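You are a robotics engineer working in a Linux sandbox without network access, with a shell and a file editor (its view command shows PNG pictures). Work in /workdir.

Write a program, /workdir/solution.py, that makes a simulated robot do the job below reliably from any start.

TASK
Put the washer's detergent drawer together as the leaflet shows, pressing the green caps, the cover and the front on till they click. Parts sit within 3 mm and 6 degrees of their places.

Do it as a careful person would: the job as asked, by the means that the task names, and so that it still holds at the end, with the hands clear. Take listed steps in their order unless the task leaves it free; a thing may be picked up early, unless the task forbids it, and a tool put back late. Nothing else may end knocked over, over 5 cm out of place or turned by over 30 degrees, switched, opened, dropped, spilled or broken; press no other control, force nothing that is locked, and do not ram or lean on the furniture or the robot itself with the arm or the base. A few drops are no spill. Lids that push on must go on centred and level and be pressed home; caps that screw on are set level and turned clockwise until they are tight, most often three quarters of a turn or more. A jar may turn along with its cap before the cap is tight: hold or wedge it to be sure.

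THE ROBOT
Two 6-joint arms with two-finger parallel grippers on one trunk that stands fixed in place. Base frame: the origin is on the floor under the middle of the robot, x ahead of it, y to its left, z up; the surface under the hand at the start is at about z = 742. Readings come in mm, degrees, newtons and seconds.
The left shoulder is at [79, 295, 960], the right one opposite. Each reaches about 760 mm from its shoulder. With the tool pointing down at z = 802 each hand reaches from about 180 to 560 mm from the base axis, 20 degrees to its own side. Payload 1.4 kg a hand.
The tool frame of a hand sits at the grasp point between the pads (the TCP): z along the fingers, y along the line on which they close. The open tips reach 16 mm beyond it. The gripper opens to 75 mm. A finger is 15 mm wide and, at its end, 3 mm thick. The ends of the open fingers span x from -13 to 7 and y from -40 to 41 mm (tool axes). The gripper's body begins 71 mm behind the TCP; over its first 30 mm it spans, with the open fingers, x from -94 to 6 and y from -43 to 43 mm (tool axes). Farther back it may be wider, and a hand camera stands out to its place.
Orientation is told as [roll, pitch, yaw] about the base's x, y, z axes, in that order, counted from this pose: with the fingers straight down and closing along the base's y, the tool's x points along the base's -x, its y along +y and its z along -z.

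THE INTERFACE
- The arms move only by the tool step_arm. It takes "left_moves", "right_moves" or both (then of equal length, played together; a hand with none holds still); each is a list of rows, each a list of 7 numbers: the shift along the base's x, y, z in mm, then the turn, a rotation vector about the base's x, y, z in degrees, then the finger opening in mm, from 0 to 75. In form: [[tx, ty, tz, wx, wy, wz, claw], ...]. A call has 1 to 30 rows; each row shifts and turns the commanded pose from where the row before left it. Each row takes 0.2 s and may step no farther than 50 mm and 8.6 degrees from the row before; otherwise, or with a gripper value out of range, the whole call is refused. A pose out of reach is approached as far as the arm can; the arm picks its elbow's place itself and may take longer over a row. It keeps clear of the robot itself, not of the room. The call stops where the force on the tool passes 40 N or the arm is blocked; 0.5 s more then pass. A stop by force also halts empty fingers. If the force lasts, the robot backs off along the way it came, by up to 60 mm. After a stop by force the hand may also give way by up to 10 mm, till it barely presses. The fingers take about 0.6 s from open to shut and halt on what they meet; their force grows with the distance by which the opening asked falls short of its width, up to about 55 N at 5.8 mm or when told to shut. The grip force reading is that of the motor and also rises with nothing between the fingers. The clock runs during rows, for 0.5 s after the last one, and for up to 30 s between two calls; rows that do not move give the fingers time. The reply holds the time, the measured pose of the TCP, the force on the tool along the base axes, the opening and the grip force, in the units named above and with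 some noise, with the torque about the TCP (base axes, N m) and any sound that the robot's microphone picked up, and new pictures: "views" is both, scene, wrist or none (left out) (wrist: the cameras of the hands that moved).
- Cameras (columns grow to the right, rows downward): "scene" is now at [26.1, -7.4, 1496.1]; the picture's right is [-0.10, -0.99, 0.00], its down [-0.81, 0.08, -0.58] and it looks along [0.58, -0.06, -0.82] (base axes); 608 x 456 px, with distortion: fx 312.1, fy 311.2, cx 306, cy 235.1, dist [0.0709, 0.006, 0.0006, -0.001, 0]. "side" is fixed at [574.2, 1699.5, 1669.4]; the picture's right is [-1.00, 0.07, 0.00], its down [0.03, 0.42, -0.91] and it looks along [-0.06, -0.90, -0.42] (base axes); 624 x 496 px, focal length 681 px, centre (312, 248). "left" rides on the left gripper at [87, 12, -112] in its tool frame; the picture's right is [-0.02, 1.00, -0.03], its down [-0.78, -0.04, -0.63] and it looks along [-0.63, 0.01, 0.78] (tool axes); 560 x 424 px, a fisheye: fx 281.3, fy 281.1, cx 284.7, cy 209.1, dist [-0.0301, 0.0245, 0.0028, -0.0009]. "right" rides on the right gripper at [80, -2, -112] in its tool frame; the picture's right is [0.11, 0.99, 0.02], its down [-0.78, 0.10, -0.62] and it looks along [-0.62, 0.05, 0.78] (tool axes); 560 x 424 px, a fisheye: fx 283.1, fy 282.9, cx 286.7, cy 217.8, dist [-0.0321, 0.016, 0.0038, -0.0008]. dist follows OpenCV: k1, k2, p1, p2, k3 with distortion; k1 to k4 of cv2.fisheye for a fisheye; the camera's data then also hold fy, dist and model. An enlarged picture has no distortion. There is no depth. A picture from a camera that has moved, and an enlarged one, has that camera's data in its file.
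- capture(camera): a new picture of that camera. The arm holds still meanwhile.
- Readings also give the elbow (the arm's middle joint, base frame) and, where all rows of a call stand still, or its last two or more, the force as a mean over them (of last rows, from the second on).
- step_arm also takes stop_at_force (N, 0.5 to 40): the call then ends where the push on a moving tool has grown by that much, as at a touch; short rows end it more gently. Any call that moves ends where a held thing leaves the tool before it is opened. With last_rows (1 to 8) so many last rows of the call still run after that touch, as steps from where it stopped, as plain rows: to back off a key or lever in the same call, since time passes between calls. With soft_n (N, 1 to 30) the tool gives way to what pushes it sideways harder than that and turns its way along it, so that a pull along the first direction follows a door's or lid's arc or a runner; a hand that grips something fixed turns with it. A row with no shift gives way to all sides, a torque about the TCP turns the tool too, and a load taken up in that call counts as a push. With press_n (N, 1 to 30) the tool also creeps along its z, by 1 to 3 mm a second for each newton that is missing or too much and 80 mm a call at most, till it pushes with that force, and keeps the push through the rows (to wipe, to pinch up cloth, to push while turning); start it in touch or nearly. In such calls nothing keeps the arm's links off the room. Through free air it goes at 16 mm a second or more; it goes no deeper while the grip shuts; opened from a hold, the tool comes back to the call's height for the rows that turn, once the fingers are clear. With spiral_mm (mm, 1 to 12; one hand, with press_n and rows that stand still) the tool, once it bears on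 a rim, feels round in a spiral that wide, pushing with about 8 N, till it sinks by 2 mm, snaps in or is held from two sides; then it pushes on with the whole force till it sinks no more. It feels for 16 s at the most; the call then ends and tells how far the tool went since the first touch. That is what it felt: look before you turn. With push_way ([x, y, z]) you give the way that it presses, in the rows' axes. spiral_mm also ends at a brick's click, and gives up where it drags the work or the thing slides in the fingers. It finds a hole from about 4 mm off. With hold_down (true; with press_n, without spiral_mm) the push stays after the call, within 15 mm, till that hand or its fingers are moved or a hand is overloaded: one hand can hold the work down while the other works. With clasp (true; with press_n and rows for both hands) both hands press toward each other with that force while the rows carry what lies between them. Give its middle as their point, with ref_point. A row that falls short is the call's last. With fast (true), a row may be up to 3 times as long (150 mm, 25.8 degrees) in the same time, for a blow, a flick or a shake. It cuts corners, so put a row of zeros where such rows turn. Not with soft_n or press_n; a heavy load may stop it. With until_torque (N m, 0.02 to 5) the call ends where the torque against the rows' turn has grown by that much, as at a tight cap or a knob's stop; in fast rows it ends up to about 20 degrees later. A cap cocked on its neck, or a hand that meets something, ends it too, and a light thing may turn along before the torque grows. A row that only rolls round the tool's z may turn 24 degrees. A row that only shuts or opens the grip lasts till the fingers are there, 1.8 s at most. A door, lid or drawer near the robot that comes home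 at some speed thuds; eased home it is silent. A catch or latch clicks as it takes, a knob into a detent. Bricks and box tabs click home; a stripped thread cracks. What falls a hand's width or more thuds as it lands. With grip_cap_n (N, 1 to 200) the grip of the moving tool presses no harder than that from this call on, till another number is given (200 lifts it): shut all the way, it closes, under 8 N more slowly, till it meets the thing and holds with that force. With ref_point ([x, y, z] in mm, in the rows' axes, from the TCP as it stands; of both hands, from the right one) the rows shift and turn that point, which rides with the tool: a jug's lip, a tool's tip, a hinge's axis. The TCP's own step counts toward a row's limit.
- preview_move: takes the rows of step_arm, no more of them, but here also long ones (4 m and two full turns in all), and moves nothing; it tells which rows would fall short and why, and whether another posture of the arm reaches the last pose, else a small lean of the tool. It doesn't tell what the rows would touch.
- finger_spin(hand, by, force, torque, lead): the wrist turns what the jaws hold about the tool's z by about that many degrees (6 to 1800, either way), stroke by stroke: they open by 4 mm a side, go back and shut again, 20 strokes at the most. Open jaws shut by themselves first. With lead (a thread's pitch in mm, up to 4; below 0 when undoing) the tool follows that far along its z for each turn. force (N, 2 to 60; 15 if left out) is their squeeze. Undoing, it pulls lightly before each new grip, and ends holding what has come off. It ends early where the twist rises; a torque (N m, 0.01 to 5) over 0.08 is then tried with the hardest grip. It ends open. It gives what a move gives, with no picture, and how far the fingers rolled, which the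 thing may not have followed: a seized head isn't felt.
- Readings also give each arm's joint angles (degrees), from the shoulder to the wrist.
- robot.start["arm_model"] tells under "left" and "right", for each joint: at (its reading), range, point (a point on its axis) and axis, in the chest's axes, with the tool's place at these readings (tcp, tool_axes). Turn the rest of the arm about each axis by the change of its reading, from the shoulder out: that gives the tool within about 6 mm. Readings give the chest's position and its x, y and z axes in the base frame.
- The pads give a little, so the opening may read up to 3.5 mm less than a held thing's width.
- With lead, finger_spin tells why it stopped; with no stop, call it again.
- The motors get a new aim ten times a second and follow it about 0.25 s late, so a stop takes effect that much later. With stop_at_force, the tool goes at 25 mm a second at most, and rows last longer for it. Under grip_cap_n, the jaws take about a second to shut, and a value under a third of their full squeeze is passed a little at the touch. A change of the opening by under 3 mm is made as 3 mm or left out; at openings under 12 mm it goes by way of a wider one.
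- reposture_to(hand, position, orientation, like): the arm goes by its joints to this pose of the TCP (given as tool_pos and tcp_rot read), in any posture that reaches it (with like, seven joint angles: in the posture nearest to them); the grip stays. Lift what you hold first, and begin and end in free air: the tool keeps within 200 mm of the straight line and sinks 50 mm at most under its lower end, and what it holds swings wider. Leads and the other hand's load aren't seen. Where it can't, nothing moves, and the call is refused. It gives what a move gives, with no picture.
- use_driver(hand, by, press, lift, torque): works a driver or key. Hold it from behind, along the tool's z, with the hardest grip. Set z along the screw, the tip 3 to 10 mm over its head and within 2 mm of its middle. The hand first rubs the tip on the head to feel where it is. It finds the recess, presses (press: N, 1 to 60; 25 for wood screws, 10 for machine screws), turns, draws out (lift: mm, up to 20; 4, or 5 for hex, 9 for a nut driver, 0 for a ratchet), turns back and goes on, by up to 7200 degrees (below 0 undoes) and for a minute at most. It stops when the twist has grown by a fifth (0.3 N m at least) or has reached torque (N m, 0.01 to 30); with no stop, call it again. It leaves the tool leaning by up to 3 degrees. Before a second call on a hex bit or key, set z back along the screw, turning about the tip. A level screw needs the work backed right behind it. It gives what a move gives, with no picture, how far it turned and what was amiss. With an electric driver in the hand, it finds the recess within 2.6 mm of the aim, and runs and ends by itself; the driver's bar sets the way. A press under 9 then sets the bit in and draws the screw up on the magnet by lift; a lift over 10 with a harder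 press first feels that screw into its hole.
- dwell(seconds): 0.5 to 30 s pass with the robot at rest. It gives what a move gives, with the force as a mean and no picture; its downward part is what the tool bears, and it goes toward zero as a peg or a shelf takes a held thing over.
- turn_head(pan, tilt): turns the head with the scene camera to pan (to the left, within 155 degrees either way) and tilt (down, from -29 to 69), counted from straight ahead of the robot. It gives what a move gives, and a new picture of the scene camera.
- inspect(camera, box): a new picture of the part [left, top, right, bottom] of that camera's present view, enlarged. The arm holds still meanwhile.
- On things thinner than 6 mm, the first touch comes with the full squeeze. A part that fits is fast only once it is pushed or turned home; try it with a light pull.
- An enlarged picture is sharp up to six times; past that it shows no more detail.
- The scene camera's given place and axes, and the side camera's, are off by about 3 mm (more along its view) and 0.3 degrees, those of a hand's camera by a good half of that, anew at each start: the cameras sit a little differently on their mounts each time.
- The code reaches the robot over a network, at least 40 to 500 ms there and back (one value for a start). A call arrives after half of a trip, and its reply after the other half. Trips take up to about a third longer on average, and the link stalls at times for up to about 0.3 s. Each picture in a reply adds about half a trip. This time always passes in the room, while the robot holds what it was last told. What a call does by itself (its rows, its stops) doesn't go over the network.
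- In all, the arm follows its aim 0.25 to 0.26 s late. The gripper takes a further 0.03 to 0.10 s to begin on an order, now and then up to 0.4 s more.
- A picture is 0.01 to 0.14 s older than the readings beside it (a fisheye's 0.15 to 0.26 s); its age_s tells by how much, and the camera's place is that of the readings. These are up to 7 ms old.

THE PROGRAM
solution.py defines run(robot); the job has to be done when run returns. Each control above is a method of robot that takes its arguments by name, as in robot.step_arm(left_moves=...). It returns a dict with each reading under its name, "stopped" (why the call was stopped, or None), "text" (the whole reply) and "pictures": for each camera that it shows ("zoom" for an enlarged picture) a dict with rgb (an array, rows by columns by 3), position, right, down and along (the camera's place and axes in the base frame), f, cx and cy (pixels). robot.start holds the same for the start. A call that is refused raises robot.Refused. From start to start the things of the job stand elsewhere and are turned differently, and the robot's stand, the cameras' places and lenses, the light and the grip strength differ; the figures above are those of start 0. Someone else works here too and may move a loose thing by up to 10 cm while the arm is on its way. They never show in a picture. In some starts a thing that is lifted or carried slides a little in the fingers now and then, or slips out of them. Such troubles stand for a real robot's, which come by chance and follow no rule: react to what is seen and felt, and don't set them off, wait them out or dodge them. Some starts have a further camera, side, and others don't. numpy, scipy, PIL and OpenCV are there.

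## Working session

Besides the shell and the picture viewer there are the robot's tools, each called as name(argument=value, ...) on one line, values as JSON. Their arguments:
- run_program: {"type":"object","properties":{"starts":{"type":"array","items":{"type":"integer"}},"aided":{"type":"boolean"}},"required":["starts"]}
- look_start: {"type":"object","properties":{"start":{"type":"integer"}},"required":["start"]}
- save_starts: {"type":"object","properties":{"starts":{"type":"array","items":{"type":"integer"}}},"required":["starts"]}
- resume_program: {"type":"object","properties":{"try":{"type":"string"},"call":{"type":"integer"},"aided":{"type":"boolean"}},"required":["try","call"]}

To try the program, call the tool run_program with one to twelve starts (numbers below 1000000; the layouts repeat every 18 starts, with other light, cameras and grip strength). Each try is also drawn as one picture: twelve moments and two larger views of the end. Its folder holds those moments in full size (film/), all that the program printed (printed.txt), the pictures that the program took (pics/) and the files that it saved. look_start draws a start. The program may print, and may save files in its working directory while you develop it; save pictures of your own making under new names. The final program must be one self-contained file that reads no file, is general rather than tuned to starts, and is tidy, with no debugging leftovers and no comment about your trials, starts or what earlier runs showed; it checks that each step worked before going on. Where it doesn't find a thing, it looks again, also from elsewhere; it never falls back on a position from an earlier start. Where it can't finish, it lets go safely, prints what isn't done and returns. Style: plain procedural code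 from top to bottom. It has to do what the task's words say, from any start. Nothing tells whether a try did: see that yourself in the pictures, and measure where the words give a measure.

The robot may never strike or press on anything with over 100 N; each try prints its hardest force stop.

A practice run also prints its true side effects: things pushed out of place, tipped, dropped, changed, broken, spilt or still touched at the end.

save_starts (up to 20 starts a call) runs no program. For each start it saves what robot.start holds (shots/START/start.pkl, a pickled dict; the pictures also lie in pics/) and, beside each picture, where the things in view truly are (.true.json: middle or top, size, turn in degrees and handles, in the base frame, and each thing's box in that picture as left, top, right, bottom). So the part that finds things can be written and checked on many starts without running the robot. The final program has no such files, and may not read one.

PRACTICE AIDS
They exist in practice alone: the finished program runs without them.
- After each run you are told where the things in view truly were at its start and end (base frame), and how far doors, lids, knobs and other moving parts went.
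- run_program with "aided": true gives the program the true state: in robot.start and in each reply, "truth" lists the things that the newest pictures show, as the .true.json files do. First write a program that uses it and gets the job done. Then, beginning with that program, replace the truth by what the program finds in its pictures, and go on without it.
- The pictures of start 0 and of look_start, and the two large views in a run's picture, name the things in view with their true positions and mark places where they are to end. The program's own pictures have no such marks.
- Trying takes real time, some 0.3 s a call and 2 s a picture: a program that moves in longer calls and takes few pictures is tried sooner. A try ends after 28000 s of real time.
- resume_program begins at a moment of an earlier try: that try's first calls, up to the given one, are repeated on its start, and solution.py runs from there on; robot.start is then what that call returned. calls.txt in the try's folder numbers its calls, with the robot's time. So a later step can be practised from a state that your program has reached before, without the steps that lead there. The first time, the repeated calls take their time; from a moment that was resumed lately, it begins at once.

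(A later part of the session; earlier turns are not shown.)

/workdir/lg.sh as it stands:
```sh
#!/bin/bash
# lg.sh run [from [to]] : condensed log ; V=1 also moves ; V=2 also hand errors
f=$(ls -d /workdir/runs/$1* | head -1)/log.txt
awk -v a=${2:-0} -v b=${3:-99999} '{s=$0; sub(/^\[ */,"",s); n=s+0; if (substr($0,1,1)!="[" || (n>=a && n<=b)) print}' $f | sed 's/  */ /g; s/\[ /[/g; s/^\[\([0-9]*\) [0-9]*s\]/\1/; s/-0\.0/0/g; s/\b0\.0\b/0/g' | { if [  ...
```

```bash
cd /workdir; W=220 ./lg.sh 018_start35 100 170; ls runs/018_start35 | head -80
```

```text
101 REG ['right', 'left'] {'shell': 0.87, 'softener cup': 0.87} (0.7s)
101 shell [350.2 -0.8 756.0 -0.3 -0.2 44.8] moved [0.1 0.1 0 0 0 0.1]
101 softener cup [293.0 23.2 839.1 -0.8 -0.2 45.1] moved [0.1 0 -0.7 -0.2 -0.3 0.1] VS SEAT [1.0 -2.0 80.5 -0.5 0 0.3]
104 REG ['right', 'left'] {'shell': 0.85, 'softener cup': 0.86} (0.7s)
104 shell [350.4 -0.8 756.0 -0.3 -0.2 44.9] moved [0.2 0 -0.1 0 0 0.1]
104 softener cup [291.6 23.0 802.8 -0.1 -0.3 44.9] moved [0.1 0.4 -0.1 -0.3 -0.1 -0.2] VS SEAT [-0.3 -0.9 44.3 0.2 -0.1 0]
108 THREAD True 4 [0.2 -0.4 3.0 0] [-0.1 -0.1 -6.0 0]
109 . l 16 [-0.3 0.7 -56.7] at [293.0 25.8 800.9] F [-0.3 -0.7 0.2] o 52.1 40.6 {'stop_at_force': 14} !! stopped in row 13 (left hand)
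109 lower -> 2.2875716059746765
109 > release left 63
113 REG ['right', 'left'] {'shell': 0.85, 'softener cup': 0.9} (0.5s)
113 shell [349.7 0.3 756.1 -0.2 -0.2 44.6] moved [-0.7 1.2 0.1 0.1 0.1 -0.3]
113 softener cup [291.0 24.6 759.8 -1.1 0.1 44.6] moved [0.2 -0.6 -1.0 -1.2 -0.5 -0.2] VS SEAT [-0.5 -0.5 1.1 -0.9 0.3 0.1]
113 > fit_part bleach cup
113 PLAN left cost 49 lean 28 w 53 pick 10/73 put 23/63 end [329.5 63.2 758.9 -0.2 -0.2 44.6]
113 > pick bleach cup
116 REG ['left'] {'bleach cup': 0.87} (0.1s)
116 bleach cup [618.2 144.9 759.6 -0.4 -0.1 4.4] moved [0.2 -0.2 0 0.1 0 0.5]
118 REG ['left'] {'bleach cup': 0.89} (0.1s)
118 bleach cup [617.9 145.0 759.6 -0.4 -0.1 4.3] moved [-0.3 0.1 0.1 0 0 -0.2]
127 REG ['left'] {'bleach cup': 0.92} (0.1s)
127 bleach cup [615.8 145.8 777.0 -0.1 0.4 4.5] moved [-3.3 -0.1 -1.7 0 -0.4 -0.1]
127 > insert bleach cup
128 plan_watch (array([374.7, -156.9, 922.5]), array([11.4, -6.2, 121.1, 24.8, -36.2, -34.9])) (0.7s)
131 REG ['right', 'left'] {'shell': 0.84, 'bleach cup': 0.85} (0.5s)
131 shell [349.7 0.6 755.9 -0.3 -0.2 44.6] moved [0 0.3 -0.2 -0.1 -0.1 0.1]
131 bleach cup [330.3 62.8 835.9 0.6 0.7 45.0] moved [0.7 0.1 -1.1 0.5 0.7 -0.3] VS SEAT [0.6 -1.4 77.2 0.9 0.9 0.4]
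134 REG ['right', 'left'] {'shell': 0.86, 'bleach cup': 0.9} (0.6s)
134 shell [349.8 0.4 755.9 -0.3 -0.3 44.6] moved [0.1 -0.2 0 0 0 0]
134 bleach cup [330.0 64.8 801.4 -0.2 -0.3 44.5] moved [-1.1 1.3 1.7 0.2 -0.2 0.3] VS SEAT [1.6 0.5 42.7 0.1 -0.1 -0.1]
148 THREAD False 14 [0.3 -0.1 2.2 0] [0.9 -0.4 -0.9 0] [0.5 -0.7 -0.9 0.1] [0.4 -0.6 -0.8 0.1] [0.7 -0.2 -0.9 0.1] [-0.4 -0.6 -1.1 0.2] [0.8 0.3 -1.2 0.3] [1.0 -0.2 -1.0 -0.6] [0.4 -0.4 -0.9 -0.2] [0.2 0 -0.9 0.2] [-0.1 
151 REG ['right', 'left'] {'shell': 0.86, 'bleach cup': 0.9} (0.5s)
151 shell [349.7 0.5 755.9 -0.3 -0.2 44.6] moved [-0.1 0.1 0 0 0 0]
151 bleach cup [329.9 62.4 798.1 0.5 -0.2 45.2] moved [0.4 0 -0.2 -0.3 0.3 -0.5] VS SEAT [-0.2 -1.2 39.4 0.8 0 0.6]
165 THREAD False 14 [-0.3 -0.3 2.8 0.1] [0.1 -0.8 -1.1 0] [0.1 -0.8 -1.1 -0.1] [0.4 -0.2 -0.8 0.1] [0.3 -0.5 -0.7 -0.2] [-0.3 -0.7 -0.8 -0.2] [1.4 -0.4 -0.5 0.3] [0.9 -0.4 -0.7 -0.3] [-0.5 -0.8 -0.6 -0.3] [0.9 0.7 -0.9 0
168 REG ['right', 'left'] {'shell': 0.87, 'bleach cup': 0.9} (0.4s)
168 shell [349.8 0.5 756.0 -0.3 -0.2 44.6] moved [0 0 0 0 0 0]
168 bleach cup [328.6 64.2 795.8 0.8 -0.1 44.8] moved [0.1 0.1 -0.1 -0.2 0.2 0.1] VS SEAT [0.2 1.1 37.0 1.0 0.1 0.1]
 File "solution.py", line 1490, in run
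 else: _run(robot)
 ~~~~^^^^^^^
 File "solution.py", line 1384, in run
 persist(fit_part, to_do[0])
 ~~~~~~~^^^^^^^^^^^^^^^^^^^^
 File "solution.py", line 1354, in persist
 let_go()
 ~~~~~~^^
 File "solution.py", line 1439, in g
 try: r = f(*a, **k)
 ~^^^^^^^^^
 File "solution.py", line 1345, in let_go
 set_down(arm.holds, plan_lay_aside(hand))
 ~~~~~~~~~~~~~~^^^^^^
 File "solution.py", line 1114, in plan_lay_aside
 spot = bare_spot(free_table(name), np.sign(S.arms[hand].base[1]))
 File "solution.py", line 1089, in bare_spot
 spots = box(range(260, 461, 20), range(120 * side, 321 * side, 20 * side), [S.table])
 ~~~~~^^^^^^^^^^^^^^^^^^^^^^^^^^^^^^^^^^^
TypeError: 'numpy.float64' object cannot be interpreted as an integer

calls.txt
film
film.png
log.txt
o002_left.jpg
o003_right.jpg
o009_shell.jpg
o011_shell.jpg
o014_shell.jpg
o016_right.jpg
o018_shell.jpg
o025_softenercup.jpg
o026_bleachcup.jpg
o027_firstcap.jpg
o028_secondcap.jpg
o029_cover.jpg
o030_sieve.jpg
o031_gate.jpg
o032_front.jpg
o033_front.jpg
o037_shell.jpg
o039_shell.jpg
o047_shell.jpg
o058_shell.jpg
o059_softenercup.jpg
o063_softenercup.jpg
o065_softenercup.jpg
o073_softenercup.jpg
o083_shell.jpg
o084_softenercup.jpg
o086_softenercup.jpg
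o088_softenercup.jpg
o096_softenercup.jpg
o101_softenercup.jpg
o104_softenercup.jpg
o113_softenercup.jpg
o116_bleachcup.jpg
o118_bleachcup.jpg
o127_bleachcup.jpg
o131_bleachcup.jpg
o134_bleachcup.jpg
o151_bleachcup.jpg
o168_bleachcup.jpg
o187_bleachcup.jpg
pics
printed.txt
replies.pkl
solution.py
state113.pkl
state18.pkl
state33.pkl
state58.pkl
state84.pkl
```

View /workdir/runs/018_start35/o151_bleachcup.jpg

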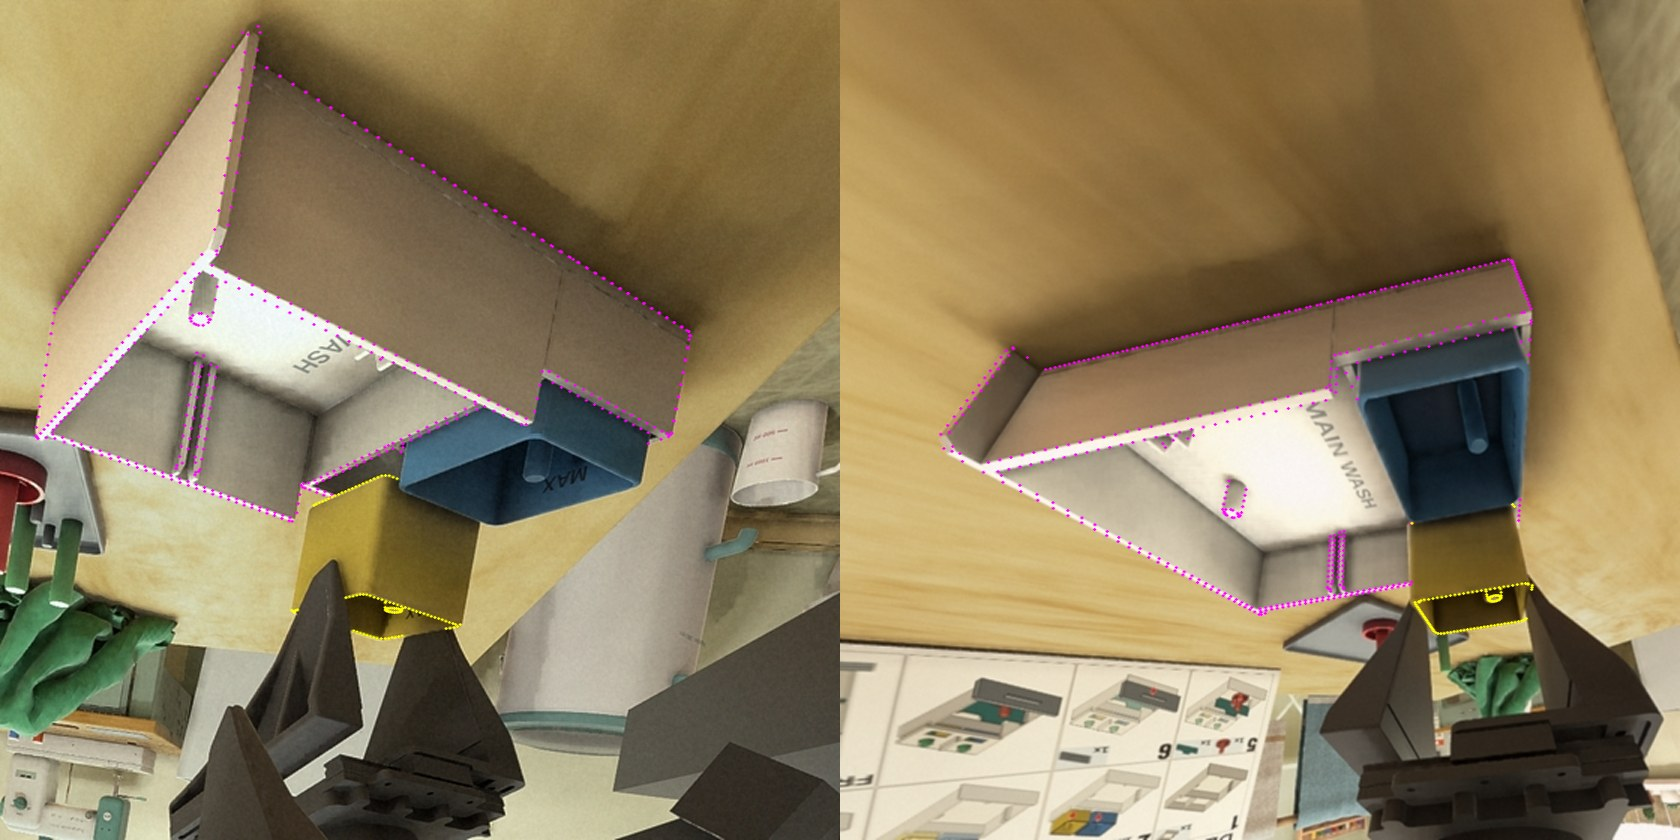

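```bash
cd /workdir; cat dev/replay.py dev/t_coll.py; V=1 W=330 ./lg.sh 018_start30 190 195 | head; V=1 W=330 ./lg.sh 018_start33 188 192 | head -8;  V=1 W=400 ./lg.sh 018_start38 195 200 | head -12; V=1 W=400 ./lg.sh 018_start36 246 250 | head -12
```

```text
"""Offline: replays recorded replies (ignores the arguments). usage: Replay(folder, n) continues after call n"""
import sys,pickle,glob,os; sys.path[:0]=['/workdir','/workdir/dev']
import numpy as np, cv2, solution as X
from solution import *
def replies(folder):
    f=open(glob.glob(f'/workdir/runs/{folder}*')[0]+'/replies.pkl','rb') if not os.path.exists(f'/workdir/runs/{folder}') else open(f'/workdir/runs/{folder}/replies.pkl','rb'); R=[]
    while True:
        try: R.append(pickle.load(f))
        except EOFError: return R
def dec(r): return {**r,'pictures':{c:{**p,'rgb':cv2.imdecode(p['rgb'],1)} for c,p in r['pictures'].items()}}
class Done(Exception): pass
class Replay:
    class Refused(Exception): pass
    def __init__(s,folder,n=0): s.R=replies(folder); s.i=n; s.start=dec(s.R[n][2])
    def __getattr__(s,name):
        def call(**k):
            s.i+=1
            if s.i>=len(s.R): raise Done('end of record')
            if s.R[s.i][0]!=name: raise Done(f'diverged at {s.i}: {name} vs {s.R[s.i][0]}')
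            return dec(s.R[s.i][2])
        return call
os.makedirs('/tmp/o',exist_ok=True); X._D.dir='/tmp/o'; X._D.log=sys.stdout
if __name__=='__main__':
    try: X._run(X._Proxy(Replay(sys.argv[1])))
    except Done as e: print(e)
from replay import *
import re
rows=[]
for f in sorted(glob.glob('/workdir/runs/0*/replies.pkl')):
    fo=f.split('/')[-2]
    if fo<'017' : continue
    R=replies(fo)
    if 'arm_model' in R[0][2]: S.arms={h:new_arm(R[0][2],h) for h in HANDS}
    for i,(n,k,r) in enumerate(R):
        if n!='step_arm': continue
        ev='other' if 'other arm' in r['text'] else 'body' if "robot's body" in r['text'] else ''
        rows.append((fo,i,ev,'left' if 'left_moves' in k else 'right',{h:motor_pose(r,h) for h in HANDS}))
pickle.dump((rows,S.arms),open('/tmp/coll.pkl','wb'))
a=S.arms['left']; print(a.base,a.offset,a.links,a.tool)
def skel(h,T):
    arm=S.arms[h]; q=joint_angles(h,T)
    sh=turned(q[0],arm.base)@pose((arm.offset,0,0),rot([0,q[1],0])); el=sh@pose((0,0,arm.links[0]),rot([0,q[2],0])); w1=apply(el,(0,0,arm.links[1])); w2=apply(T,-arm.tool)
    L=lambda a,b: np.linspace(a,b,20)
    return dict(up=L(sh[:3,3],el[:3,3]),fore=L(el[:3,3],w1),wr=L(w1,w2),body=L(w2,apply(T,(-44,0,-75))),fing=L(apply(T,(-44,0,-75)),T[:3,3]),cam=apply(T,[(85,0,-115)]))
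def dist(P):
    A,B=skel('left',P['left']),skel('right',P['right'])
    return {(a,b):gap_between(A[a],B[b]) for a in A for b in B}
D=[dist(r[4]) for r in rows]
last=None
for r,d in zip(rows,D):
    if r[2]=='other':
        s=[(k,round(v)) for k,v in sorted(d.items(),key=lambda kv:kv[1])[:5]]
        if s[0]!=last: print(r[:2],' '.join(f'{a}-{b}:{v}' for (a,b),v in s),'cloud',round(gap_between(arm_cloud('left',r[4]['left']),arm_cloud('right',r[4]['right']))))
        last=s[0]
    if r[2]=='body':
        s={k:v[-1].round().tolist() for k,v in skel(r[3],r[4][r[3]]).items()}
        if str(s)[:20]!=last: print(r[:2],'BODY',s)
        last=str(s)[:20]
keys={tuple(sorted(k)) for k in D[0]}
print({'-'.join(k):round(min(min(d[k],d[k[::-1]]) for r,d in zip(rows,D) if not r[2])) for k in sorted(keys)})
190 . r 7 [-0.5 -0.1 25.4] at [491.6 -229.9 792.4] F [3.5 0.3 -2.6] o 4.1 53.0 
191 REG ['right'] {'cover': 0.96} (0.2s)
191 cover [491.8 -224.1 761.6 -0.8 -0.2 -74.9] moved [-1.7 0 0.3 0.1 0.1 0]
191 > insert cover
192 . l 30 [-154.0 433.7 107.6] at [157.4 515.4 947.8] F [0.2 -3.5 -1.0] o 25.5 0.1 
193 . r 30 [-197.9 273.5 53.3] at [297.2 44.4 853.1] F [4.4 8.2 -0.3] o 4.1 52.4 
193 plan_watch (array([353.6, 194.7, 929.9]), array([-9.3, -7.9, 114.2, 45.8, 29.8, 43.1])) (0.5s)
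194 . l 27 [198.8 -322.8 -24.4] at [358.2 216.2 926.1] F [-0.1 -1.2 -0.5] o 75.1 0.2 !! stopped in row 25 (left hand): the arm was blocked (arm near the other arm); the commanded pose is now the measured one
194 SETBACK insert the left hand met something
194 > let_go
188 REG ['right'] {'cover': 0.92} (0.2s)
188 cover [432.5 -284.8 773.0 1.1 0.2 78.1] moved [-0.1 -0.2 -0.8 -0.3 0.4 -0.2]
188 > insert cover
189 . l 28 [-161.6 435.2 106.7] at [158.7 514.5 946.6] F [0.5 0.4 1.2] o 23.8 0 
190 . r 22 [-141.9 329.8 48.8] at [305.2 49.6 847.6] F [0.1 -0.4 -1.0] o 3.8 54.8 
190 plan_watch (array([417.1, 135.8, 930.6]), array([-14.3, 19.1, 82.5, 66.7, 38.5, 71.6])) (0.3s)
191 . l 30 [272.4 -379.5 -24.2] at [432.0 153.8 924.5] F [2.3 -0.3 0.3] o 74.5 0 !! stopped in row 29 (left hand): the arm was blocked (arm near the other arm); the commanded pose is now the measured one
191 SETBACK insert the left hand met something
195 . l 6 [-0.6 -0.1 23.1] at [400.6 379.4 827.9] F [-0.8 0 -1.2] o 13.0 40.7 
196 REG ['left'] {'second cap': 0.81} (0.1s)
196 second cap [405.2 371.3 769.5 -0.3 -0.4 -164.4] moved [-0.6 0.5 -0.6 -0.5 -0.1 -0.1]
196 > insert second cap
197 . l 20 [-84.5 -271.2 54.0] at [318.9 110.9 888.7] F [0.7 0.1 0.5] o 13.0 40.2 
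197 plan_watch (array([348.5, -42.4, 984.3]), array([31.3, 15.5, 75.0, 76.2, -38.1, -69.1])) (0.4s)
198 . r 9 [-113.1 -5.1 50.2] at [368.3 -37.2 976.5] F [6.4 1.7 2.7] o 75.0 0 !! right hand out of reach, approached as far as the arm can: row 6 (row 6: the arm would meet the other arm; short by 14.0 mm and 1.0 degrees)
198 SETBACK insert the right hand did not arrive
198 > let_go
199 . l 26 [-164.9 407.6 61.7] at [318.8 111.0 888.8] F [1.2 0 0.5] o 13.0 39.9 !! left hand out of reach, approached as far as the arm can: row 1 (row 1: the arm would meet the other arm; short by 10.0 mm and 0 degrees)
199 SETBACK let_go the left hand did not arrive
199 > let_go
246 . r 7 [1.3 1.2 35.2] at [297.0 51.3 846.7] F [0 0.4 -0.1] o 14.8 0 
248 REG ['left', 'right'] {'shell': 0.82, 'cover': 0.88} (0.5s)
248 shell [344.1 4.8 743.6 -0.4 -0.2 45.1] moved [-1.0 -1.5 0 0.1 0 0.1]
248 cover [301.7 47.0 785.6 -0.3 -0.1 45.3] moved [0.5 0.3 -0.1 0.2 -0.3 0.1] VS SEAT [0.1 0.1 1.8 0 0.1 0.2]
248 > fit_part sieve
248 PLAN left cost 1 lean 0 w 15 pick 0/35 put 1/25 end [385.8 -36.9 746.9 -0.4 -0.2 45.1]
248 > pick sieve
249 . l 20 [110.2 -14.3 -84.5] at [406.8 156.6 928.0] F [-2.2 0.4 -0.8] o 75.0 0 !! left hand out of reach, approached as far as the arm can: row 4 (row 4: the arm would meet the other arm; short by 5.0 mm and 3.0 degrees)
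249 SETBACK pick the left hand did not arrive
249 > let_go
250 . l 29 [-255.5 361.7 22.2] at [153.3 518.2 949.6] F [1.1 1.3 0.5] o 75.0 0.1 
```

```bash
cd /workdir; for d in runs/018*; do echo "== $d"; grep -h "> insert\|THREAD\|lower ->\|snap" $d/log.txt | sed 's/  */ /g; s/^\[[^]]*\] *//; s/^\. .*heard: snap.*/SNAP/' | awk '/insert/{printf "\n%s %s: ", $3,$4} /THREAD/{printf "T%s%s ", substr($2,1,1), $3} /lower/{printf "L%.1f ", $3} /SNAP/{printf "SNAP "}' | tr '\n' '|'; echo; done
```

```text
== runs/018_start30
|softener cup: TT5 L1.4 |bleach cup: TT6 L1.6 |first cap: TT4 L2.4 SNAP L1.9 |second cap: TT4 L3.2 SNAP L1.2 |cover : 
== runs/018_start31
|softener cup: TT4 L2.0 |bleach cup: TT4 L1.8 |first cap: TT13 L2.5 SNAP L0.5 |second cap: TT6 L1.4 SNAP L0.4 |cover : TT10 L1.7 SNAP L0.9 |sieve : TT4 L2.3 |gate : TT8 L1.7 |front : TT10 SNAP L0.4 
== runs/018_start33
|softener cup: TT4 L2.2 |bleach cup: TT4 L1.9 |first cap: TT4 L2.5 SNAP L2.2 |second cap: TT4 L2.9 SNAP L1.1 |cover : 
== runs/018_start34
|softener cup: 
== runs/018_start35
|softener cup: TT4 L2.3 |bleach cup: TF14 TF14 TF16 TF16 
== runs/018_start36
|softener cup: TT6 L1.9 |bleach cup: TT14 L2.0 |first cap: TT4 L3.2 SNAP L1.8 |second cap: TT4 L3.8 SNAP L1.8 |cover : TT6 SNAP L1.9 |sieve : TT10 L1.7 |gate : TT4 L2.0 |front : TT10 SNAP L0.4 
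== runs/018_start38
|softener cup: TT4 L1.9 |bleach cup: TF14 TT5 L-0.2 |first cap: TF14 TT5 SNAP L1.6 |second cap: 
== runs/018_start39
|softener cup: TT4 L1.4 |bleach cup: TT6 L1.6 |first cap: TT9 SNAP L0.6 |second cap: TT4 SNAP L1.9 |cover : TT5 SNAP L2.3 |sieve : TT5 L4.5 L0.0 |gate : TT6 L1.8 |front : TT4 SNAP L0.5 
```

```bash
cd /workdir; V=1 W=130 ./lg.sh 018_start35 132 149 | grep '^[0-9]* \.' ; V=1 W=130 ./lg.sh 018_start31 | grep -n "THREAD" | cut -c1-400
```

```text
132 . l 6 [-2.0 0.5 -34.7] at [329.0 57.3 838.4] F [0.5 0.9 0.1] o 52.2 40.2 
135 . l 2 [-0.3 -2.0 -4.4] at [328.5 55.5 834.1] F [0.6 0.9 0.7] o 52.2 40.7 
136 . l 2 [-0.1 0.3 -3.1] at [328.4 55.7 831.0] F [0.2 0.2 -0.5] o 52.2 40.3 
137 . l 2 [0 0.2 -2.5] at [328.6 55.9 828.1] F [2.0 -4.0 -0.5] o 52.2 40.1 
138 . l 6 [-0.2 0.2 -8.7] at [329.2 55.6 825.1] F [-0.1 -2.2 5.3] o 52.2 40.1 
139 . l 2 [-0.8 0.4 0] at [328.8 55.3 825.1] F [0.3 -0.7 4.7] o 52.2 40.4 
140 . l 2 [-0.4 0.6 0] at [328.7 55.4 825.2] F [1.1 -1.3 3.8] o 52.2 40.2 
141 . l 2 [-0.2 1.1 0] at [329.0 55.8 825.1] F [0.4 -0.4 3.1] o 52.2 40.2 
142 . l 2 [-1.5 -0.5 0] at [327.9 55.4 824.9] F [-0.8 0.5 2.4] o 52.2 40.5 
143 . l 3 [2.1 0.7 0] at [329.1 56.3 824.8] F [-1.6 2.7 2.3] o 52.2 40.5 
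144 . l 3 [-2.3 0.8 0] at [329.3 55.8 825.0] F [1.8 -1.7 3.4] o 52.2 40.2 
145 . l 2 [-0.1 -1.5 0] at [328.7 55.6 825.1] F [-1.1 0.7 2.8] o 52.2 40.2 
146 . l 3 [0.1 2.2 0] at [328.5 56.0 825.1] F [-0.2 0.1 3.3] o 52.2 40.2 
147 . l 2 [-1.6 -1.2 0] at [328.2 55.7 825.1] F [-0.2 1.8 3.0] o 52.2 40.5 
148 . l 2 [1.9 0.5 0] at [329.0 56.5 825.1] F [-0.6 1.3 2.7] o 52.2 39.7 
149 . l 4 [4.0 -5.2 18.6] at [329.3 55.1 835.0] F [-0.1 0.9 -0.9] o 52.2 40.4 
115:79 THREAD True 4 [0 0.7 2.2 -0.1] [0.1 0.2 -5.4 -0.1]
158:108 THREAD True 4 [-0.4 0.1 1.2 0.1] [-0.9 0.6 -5.1 -0.1]
211:145 THREAD True 13 [-0.2 0 1.7 0] [0.7 -1.2 -0.1 0] [0.6 -0.9 0 0] [0.6 -0.8 -0.1 0] [0.3 -0.3 -0.3 -0.1] [0.3 -0.7 0 -0.1] [0.8 -
263:179 THREAD True 6 [0.8 -2.2 4.3 0.3] [0.6 -0.9 2.3 0.1] [0.1 1.6 -2.1 0.2] [-0.4 0.4 -3.9 0.1]
319:219 THREAD True 10 [0.1 0.7 5.3 0] [1.6 1.2 0.4 -0.1] [1.5 0.8 0.5 -0.1] [1.4 0.8 0.4 -0.2] [1.0 1.7 0.5 -0.1] [1.1 1.4 0.6 -0.1] 
366:251 THREAD True 4 [-0.2 -0.7 3.4 0.1] [-0.1 0.3 -5.6 0]
416:287 THREAD True 8 [-0.6 0.4 2.4 0] [-0.5 0.8 -2.0 0.1] [0 0.6 -1.9 0.1] [0.3 0.2 -3.0 0] [0.1 0.4 -3.0 0.1] [-0.1 -0.9 -4.0 0]
469:326 THREAD True 10 [-0.3 1.3 2.5 0.2] [-0.5 -1.1 -0.2 0.3] [-0.8 -0.5 0.4 0.2] [0.2 1.1 -0.6 0.2] [-0.3 0.9 -0.9 0.2] [0.9 0.3 -0.
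```

```bash
cd /workdir; cat > seats.sh <<'E'
#!/bin/bash
for d in runs/$1*; do awk '/> release/{f=1} /VS SEAT/{if(f){print; f=0}} /> fit_part/{f=0}' $d/log.txt; done | sed 's/^\[[^]]*\] *//; s/\[.*VS SEAT//; s/  */ /g' | python3 -c "
import sys,re,numpy as np,collections
np.set_printoptions(precision=1,suppress=True)
D=collections.defaultdict(list)
for l in sys.stdin:
    n,v=l.split('['); D[n.strip()].append([float(x) for x in v.strip(' ]\n').split()])
for n,v in D.items(): v=np.array(v)[:,:5]; print(n,len(v),'mean',v.mean(0),'sd',v.std(0),'z',v[:,2].min(),v[:,2].max())
"
E
chmod +x seats.sh; ./seats.sh 018
```

```text
softener cup 13 mean [-0.1 -0.3  0.9 -0.3  0.1] sd [0.6 0.4 0.4 0.4 0.5] z 0.3 1.4
bleach cup 11 mean [-0.4 -0.1  0.6  0.1  0.2] sd [0.4 0.7 0.4 0.7 0.6] z 0.1 1.2
cover 3 mean [ 0.   0.1  1.5 -0.   0. ] sd [0.  0.1 0.2 0.  0.1] z 1.3 1.8
sieve 3 mean [ 0.1  0.   1.2 -0.1 -0.2] sd [0.1 0.4 0.  0.  0.2] z 1.2 1.2
gate 3 mean [ 0.1 -0.1  1.1 -0.  -0.2] sd [0.3 0.3 0.1 0.1 0.1] z 1.0 1.2
front 3 mean [-0.   0.4  0.8 -0.2  0. ] sd [0.  0.2 0.2 0.1 0.1] z 0.5 1.0
```

```bash
cd /workdir; sed -i 's|awk .*\$d/log.txt; done|awk '"'"'/> insert/{n=$NF} /> release/{f=1} /VS SEAT/{if(f \&\& index($0,n)){print; f=0}} /> fit_part/{f=0}'"'"' $d/log.txt; done|' seats.sh; ./seats.sh 018; W=200 ./lg.sh 018_start34 0 20
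```

```text
softener cup 7 mean [-0.4 -0.2  0.7 -0.3  0.3] sd [0.6 0.4 0.4 0.5 0.5] z 0.3 1.1
bleach cup 6 mean [-0.6 -0.   0.7 -0.   0.4] sd [0.4 0.5 0.4 0.4 0.7] z 0.3 1.2
first cap 6 mean [-0.1  1.   1.  -0.1  0.7] sd [0.4 0.6 0.1 0.3 1.3] z 0.9 1.1
second cap 5 mean [-0.1  0.8  1.5 -0.2  0.2] sd [0.4 0.7 0.4 0.4 1.2] z 1.0 2.0
cover 3 mean [ 0.   0.1  1.5 -0.   0. ] sd [0.  0.1 0.2 0.  0.1] z 1.3 1.8
sieve 3 mean [ 0.1  0.   1.2 -0.1 -0.2] sd [0.1 0.4 0.  0.  0.2] z 1.2 1.2
gate 3 mean [ 0.1 -0.1  1.1 -0.  -0.2] sd [0.3 0.3 0.1 0.1 0.1] z 1.0 1.2
front 3 mean [-0.   0.4  0.8 -0.2  0. ] sd [0.  0.2 0.2 0.1 0.1] z 0.5 1.0
1 > calibrate
2 REG ['left'] {'left': 0.97} (0.1s)
3 REG ['right'] {'right': 0.98} (0.0s)
3 > locate shell 8 1.5
8 search shell 3 (19.7s)
9 CONFIRM shell [0.89, 0.57, 0.57, 0.55, 0.52] [0.9, 0.45, 0.9, 0.41] [492.5 -48.3 740.9 -0.2 0.1 132.8] 0.971 o009_shell.jpg (0.5s)
11 REG ['right'] {'shell': 0.86} (0.3s)
11 shell [492.0 -48.0 740.9 -0.3 0.2 132.1] moved [-0.5 0.3 0 0 -0.1 -0.7]
11 plan_watch (array([547.4, 93.7, 928.1]), array([-17.6, 38.0, 56.8, 53.4, 25.7, 35.0])) (0.1s)
14 REG ['left'] {'shell': 0.87} (1.2s)
14 shell [491.2 -47.4 740.8 -0.3 0.5 133.1] moved [-0.8 0.6 0 -0.2 -0.2 0.9]
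16 REG ['left', 'right'] {'shell': 0.87, 'right': 0.94} (0.4s)
16 shell [491.2 -47.5 740.7 -0.3 0.5 132.8] moved [0 -0.1 -0.1 0 0 -0.3]
18 REG ['left', 'right'] {'shell': 0.87} (0.4s)
18 shell [496.6 -48.0 731.9 -0.3 0.5 132.8] moved [0 0 0 0 0 0]
18 > survey
 File "solution.py", line 1490, in run
 else: _run(robot)
 ~~~~^^^^^^^
 File "solution.py", line 1384, in run
 persist(fit_part, to_do[0])
 ~~~~~~~^^^^^^^^^^^^^^^^^^^^
 File "solution.py", line 1354, in persist
 let_go()
 ~~~~~~^^
 File "solution.py", line 1439, in g
 try: r = f(*a, **k)
 ~^^^^^^^^^
 File "solution.py", line 1345, in let_go
 set_down(arm.holds, plan_lay_aside(hand))
 ~~~~~~~~~~~~~~^^^^^^
 File "solution.py", line 1114, in plan_lay_aside
 spot = bare_spot(free_table(name), np.sign(S.arms[hand].base[1]))
 File "solution.py", line 1089, in bare_spot
 spots = box(range(260, 461, 20), range(120 * side, 321 * side, 20 * side), [S.table])
 ~~~~~^^^^^^^^^^^^^^^^^^^^^^^^^^^^^^^^^^^
TypeError: 'numpy.float64' object cannot be interpreted as an integer
```

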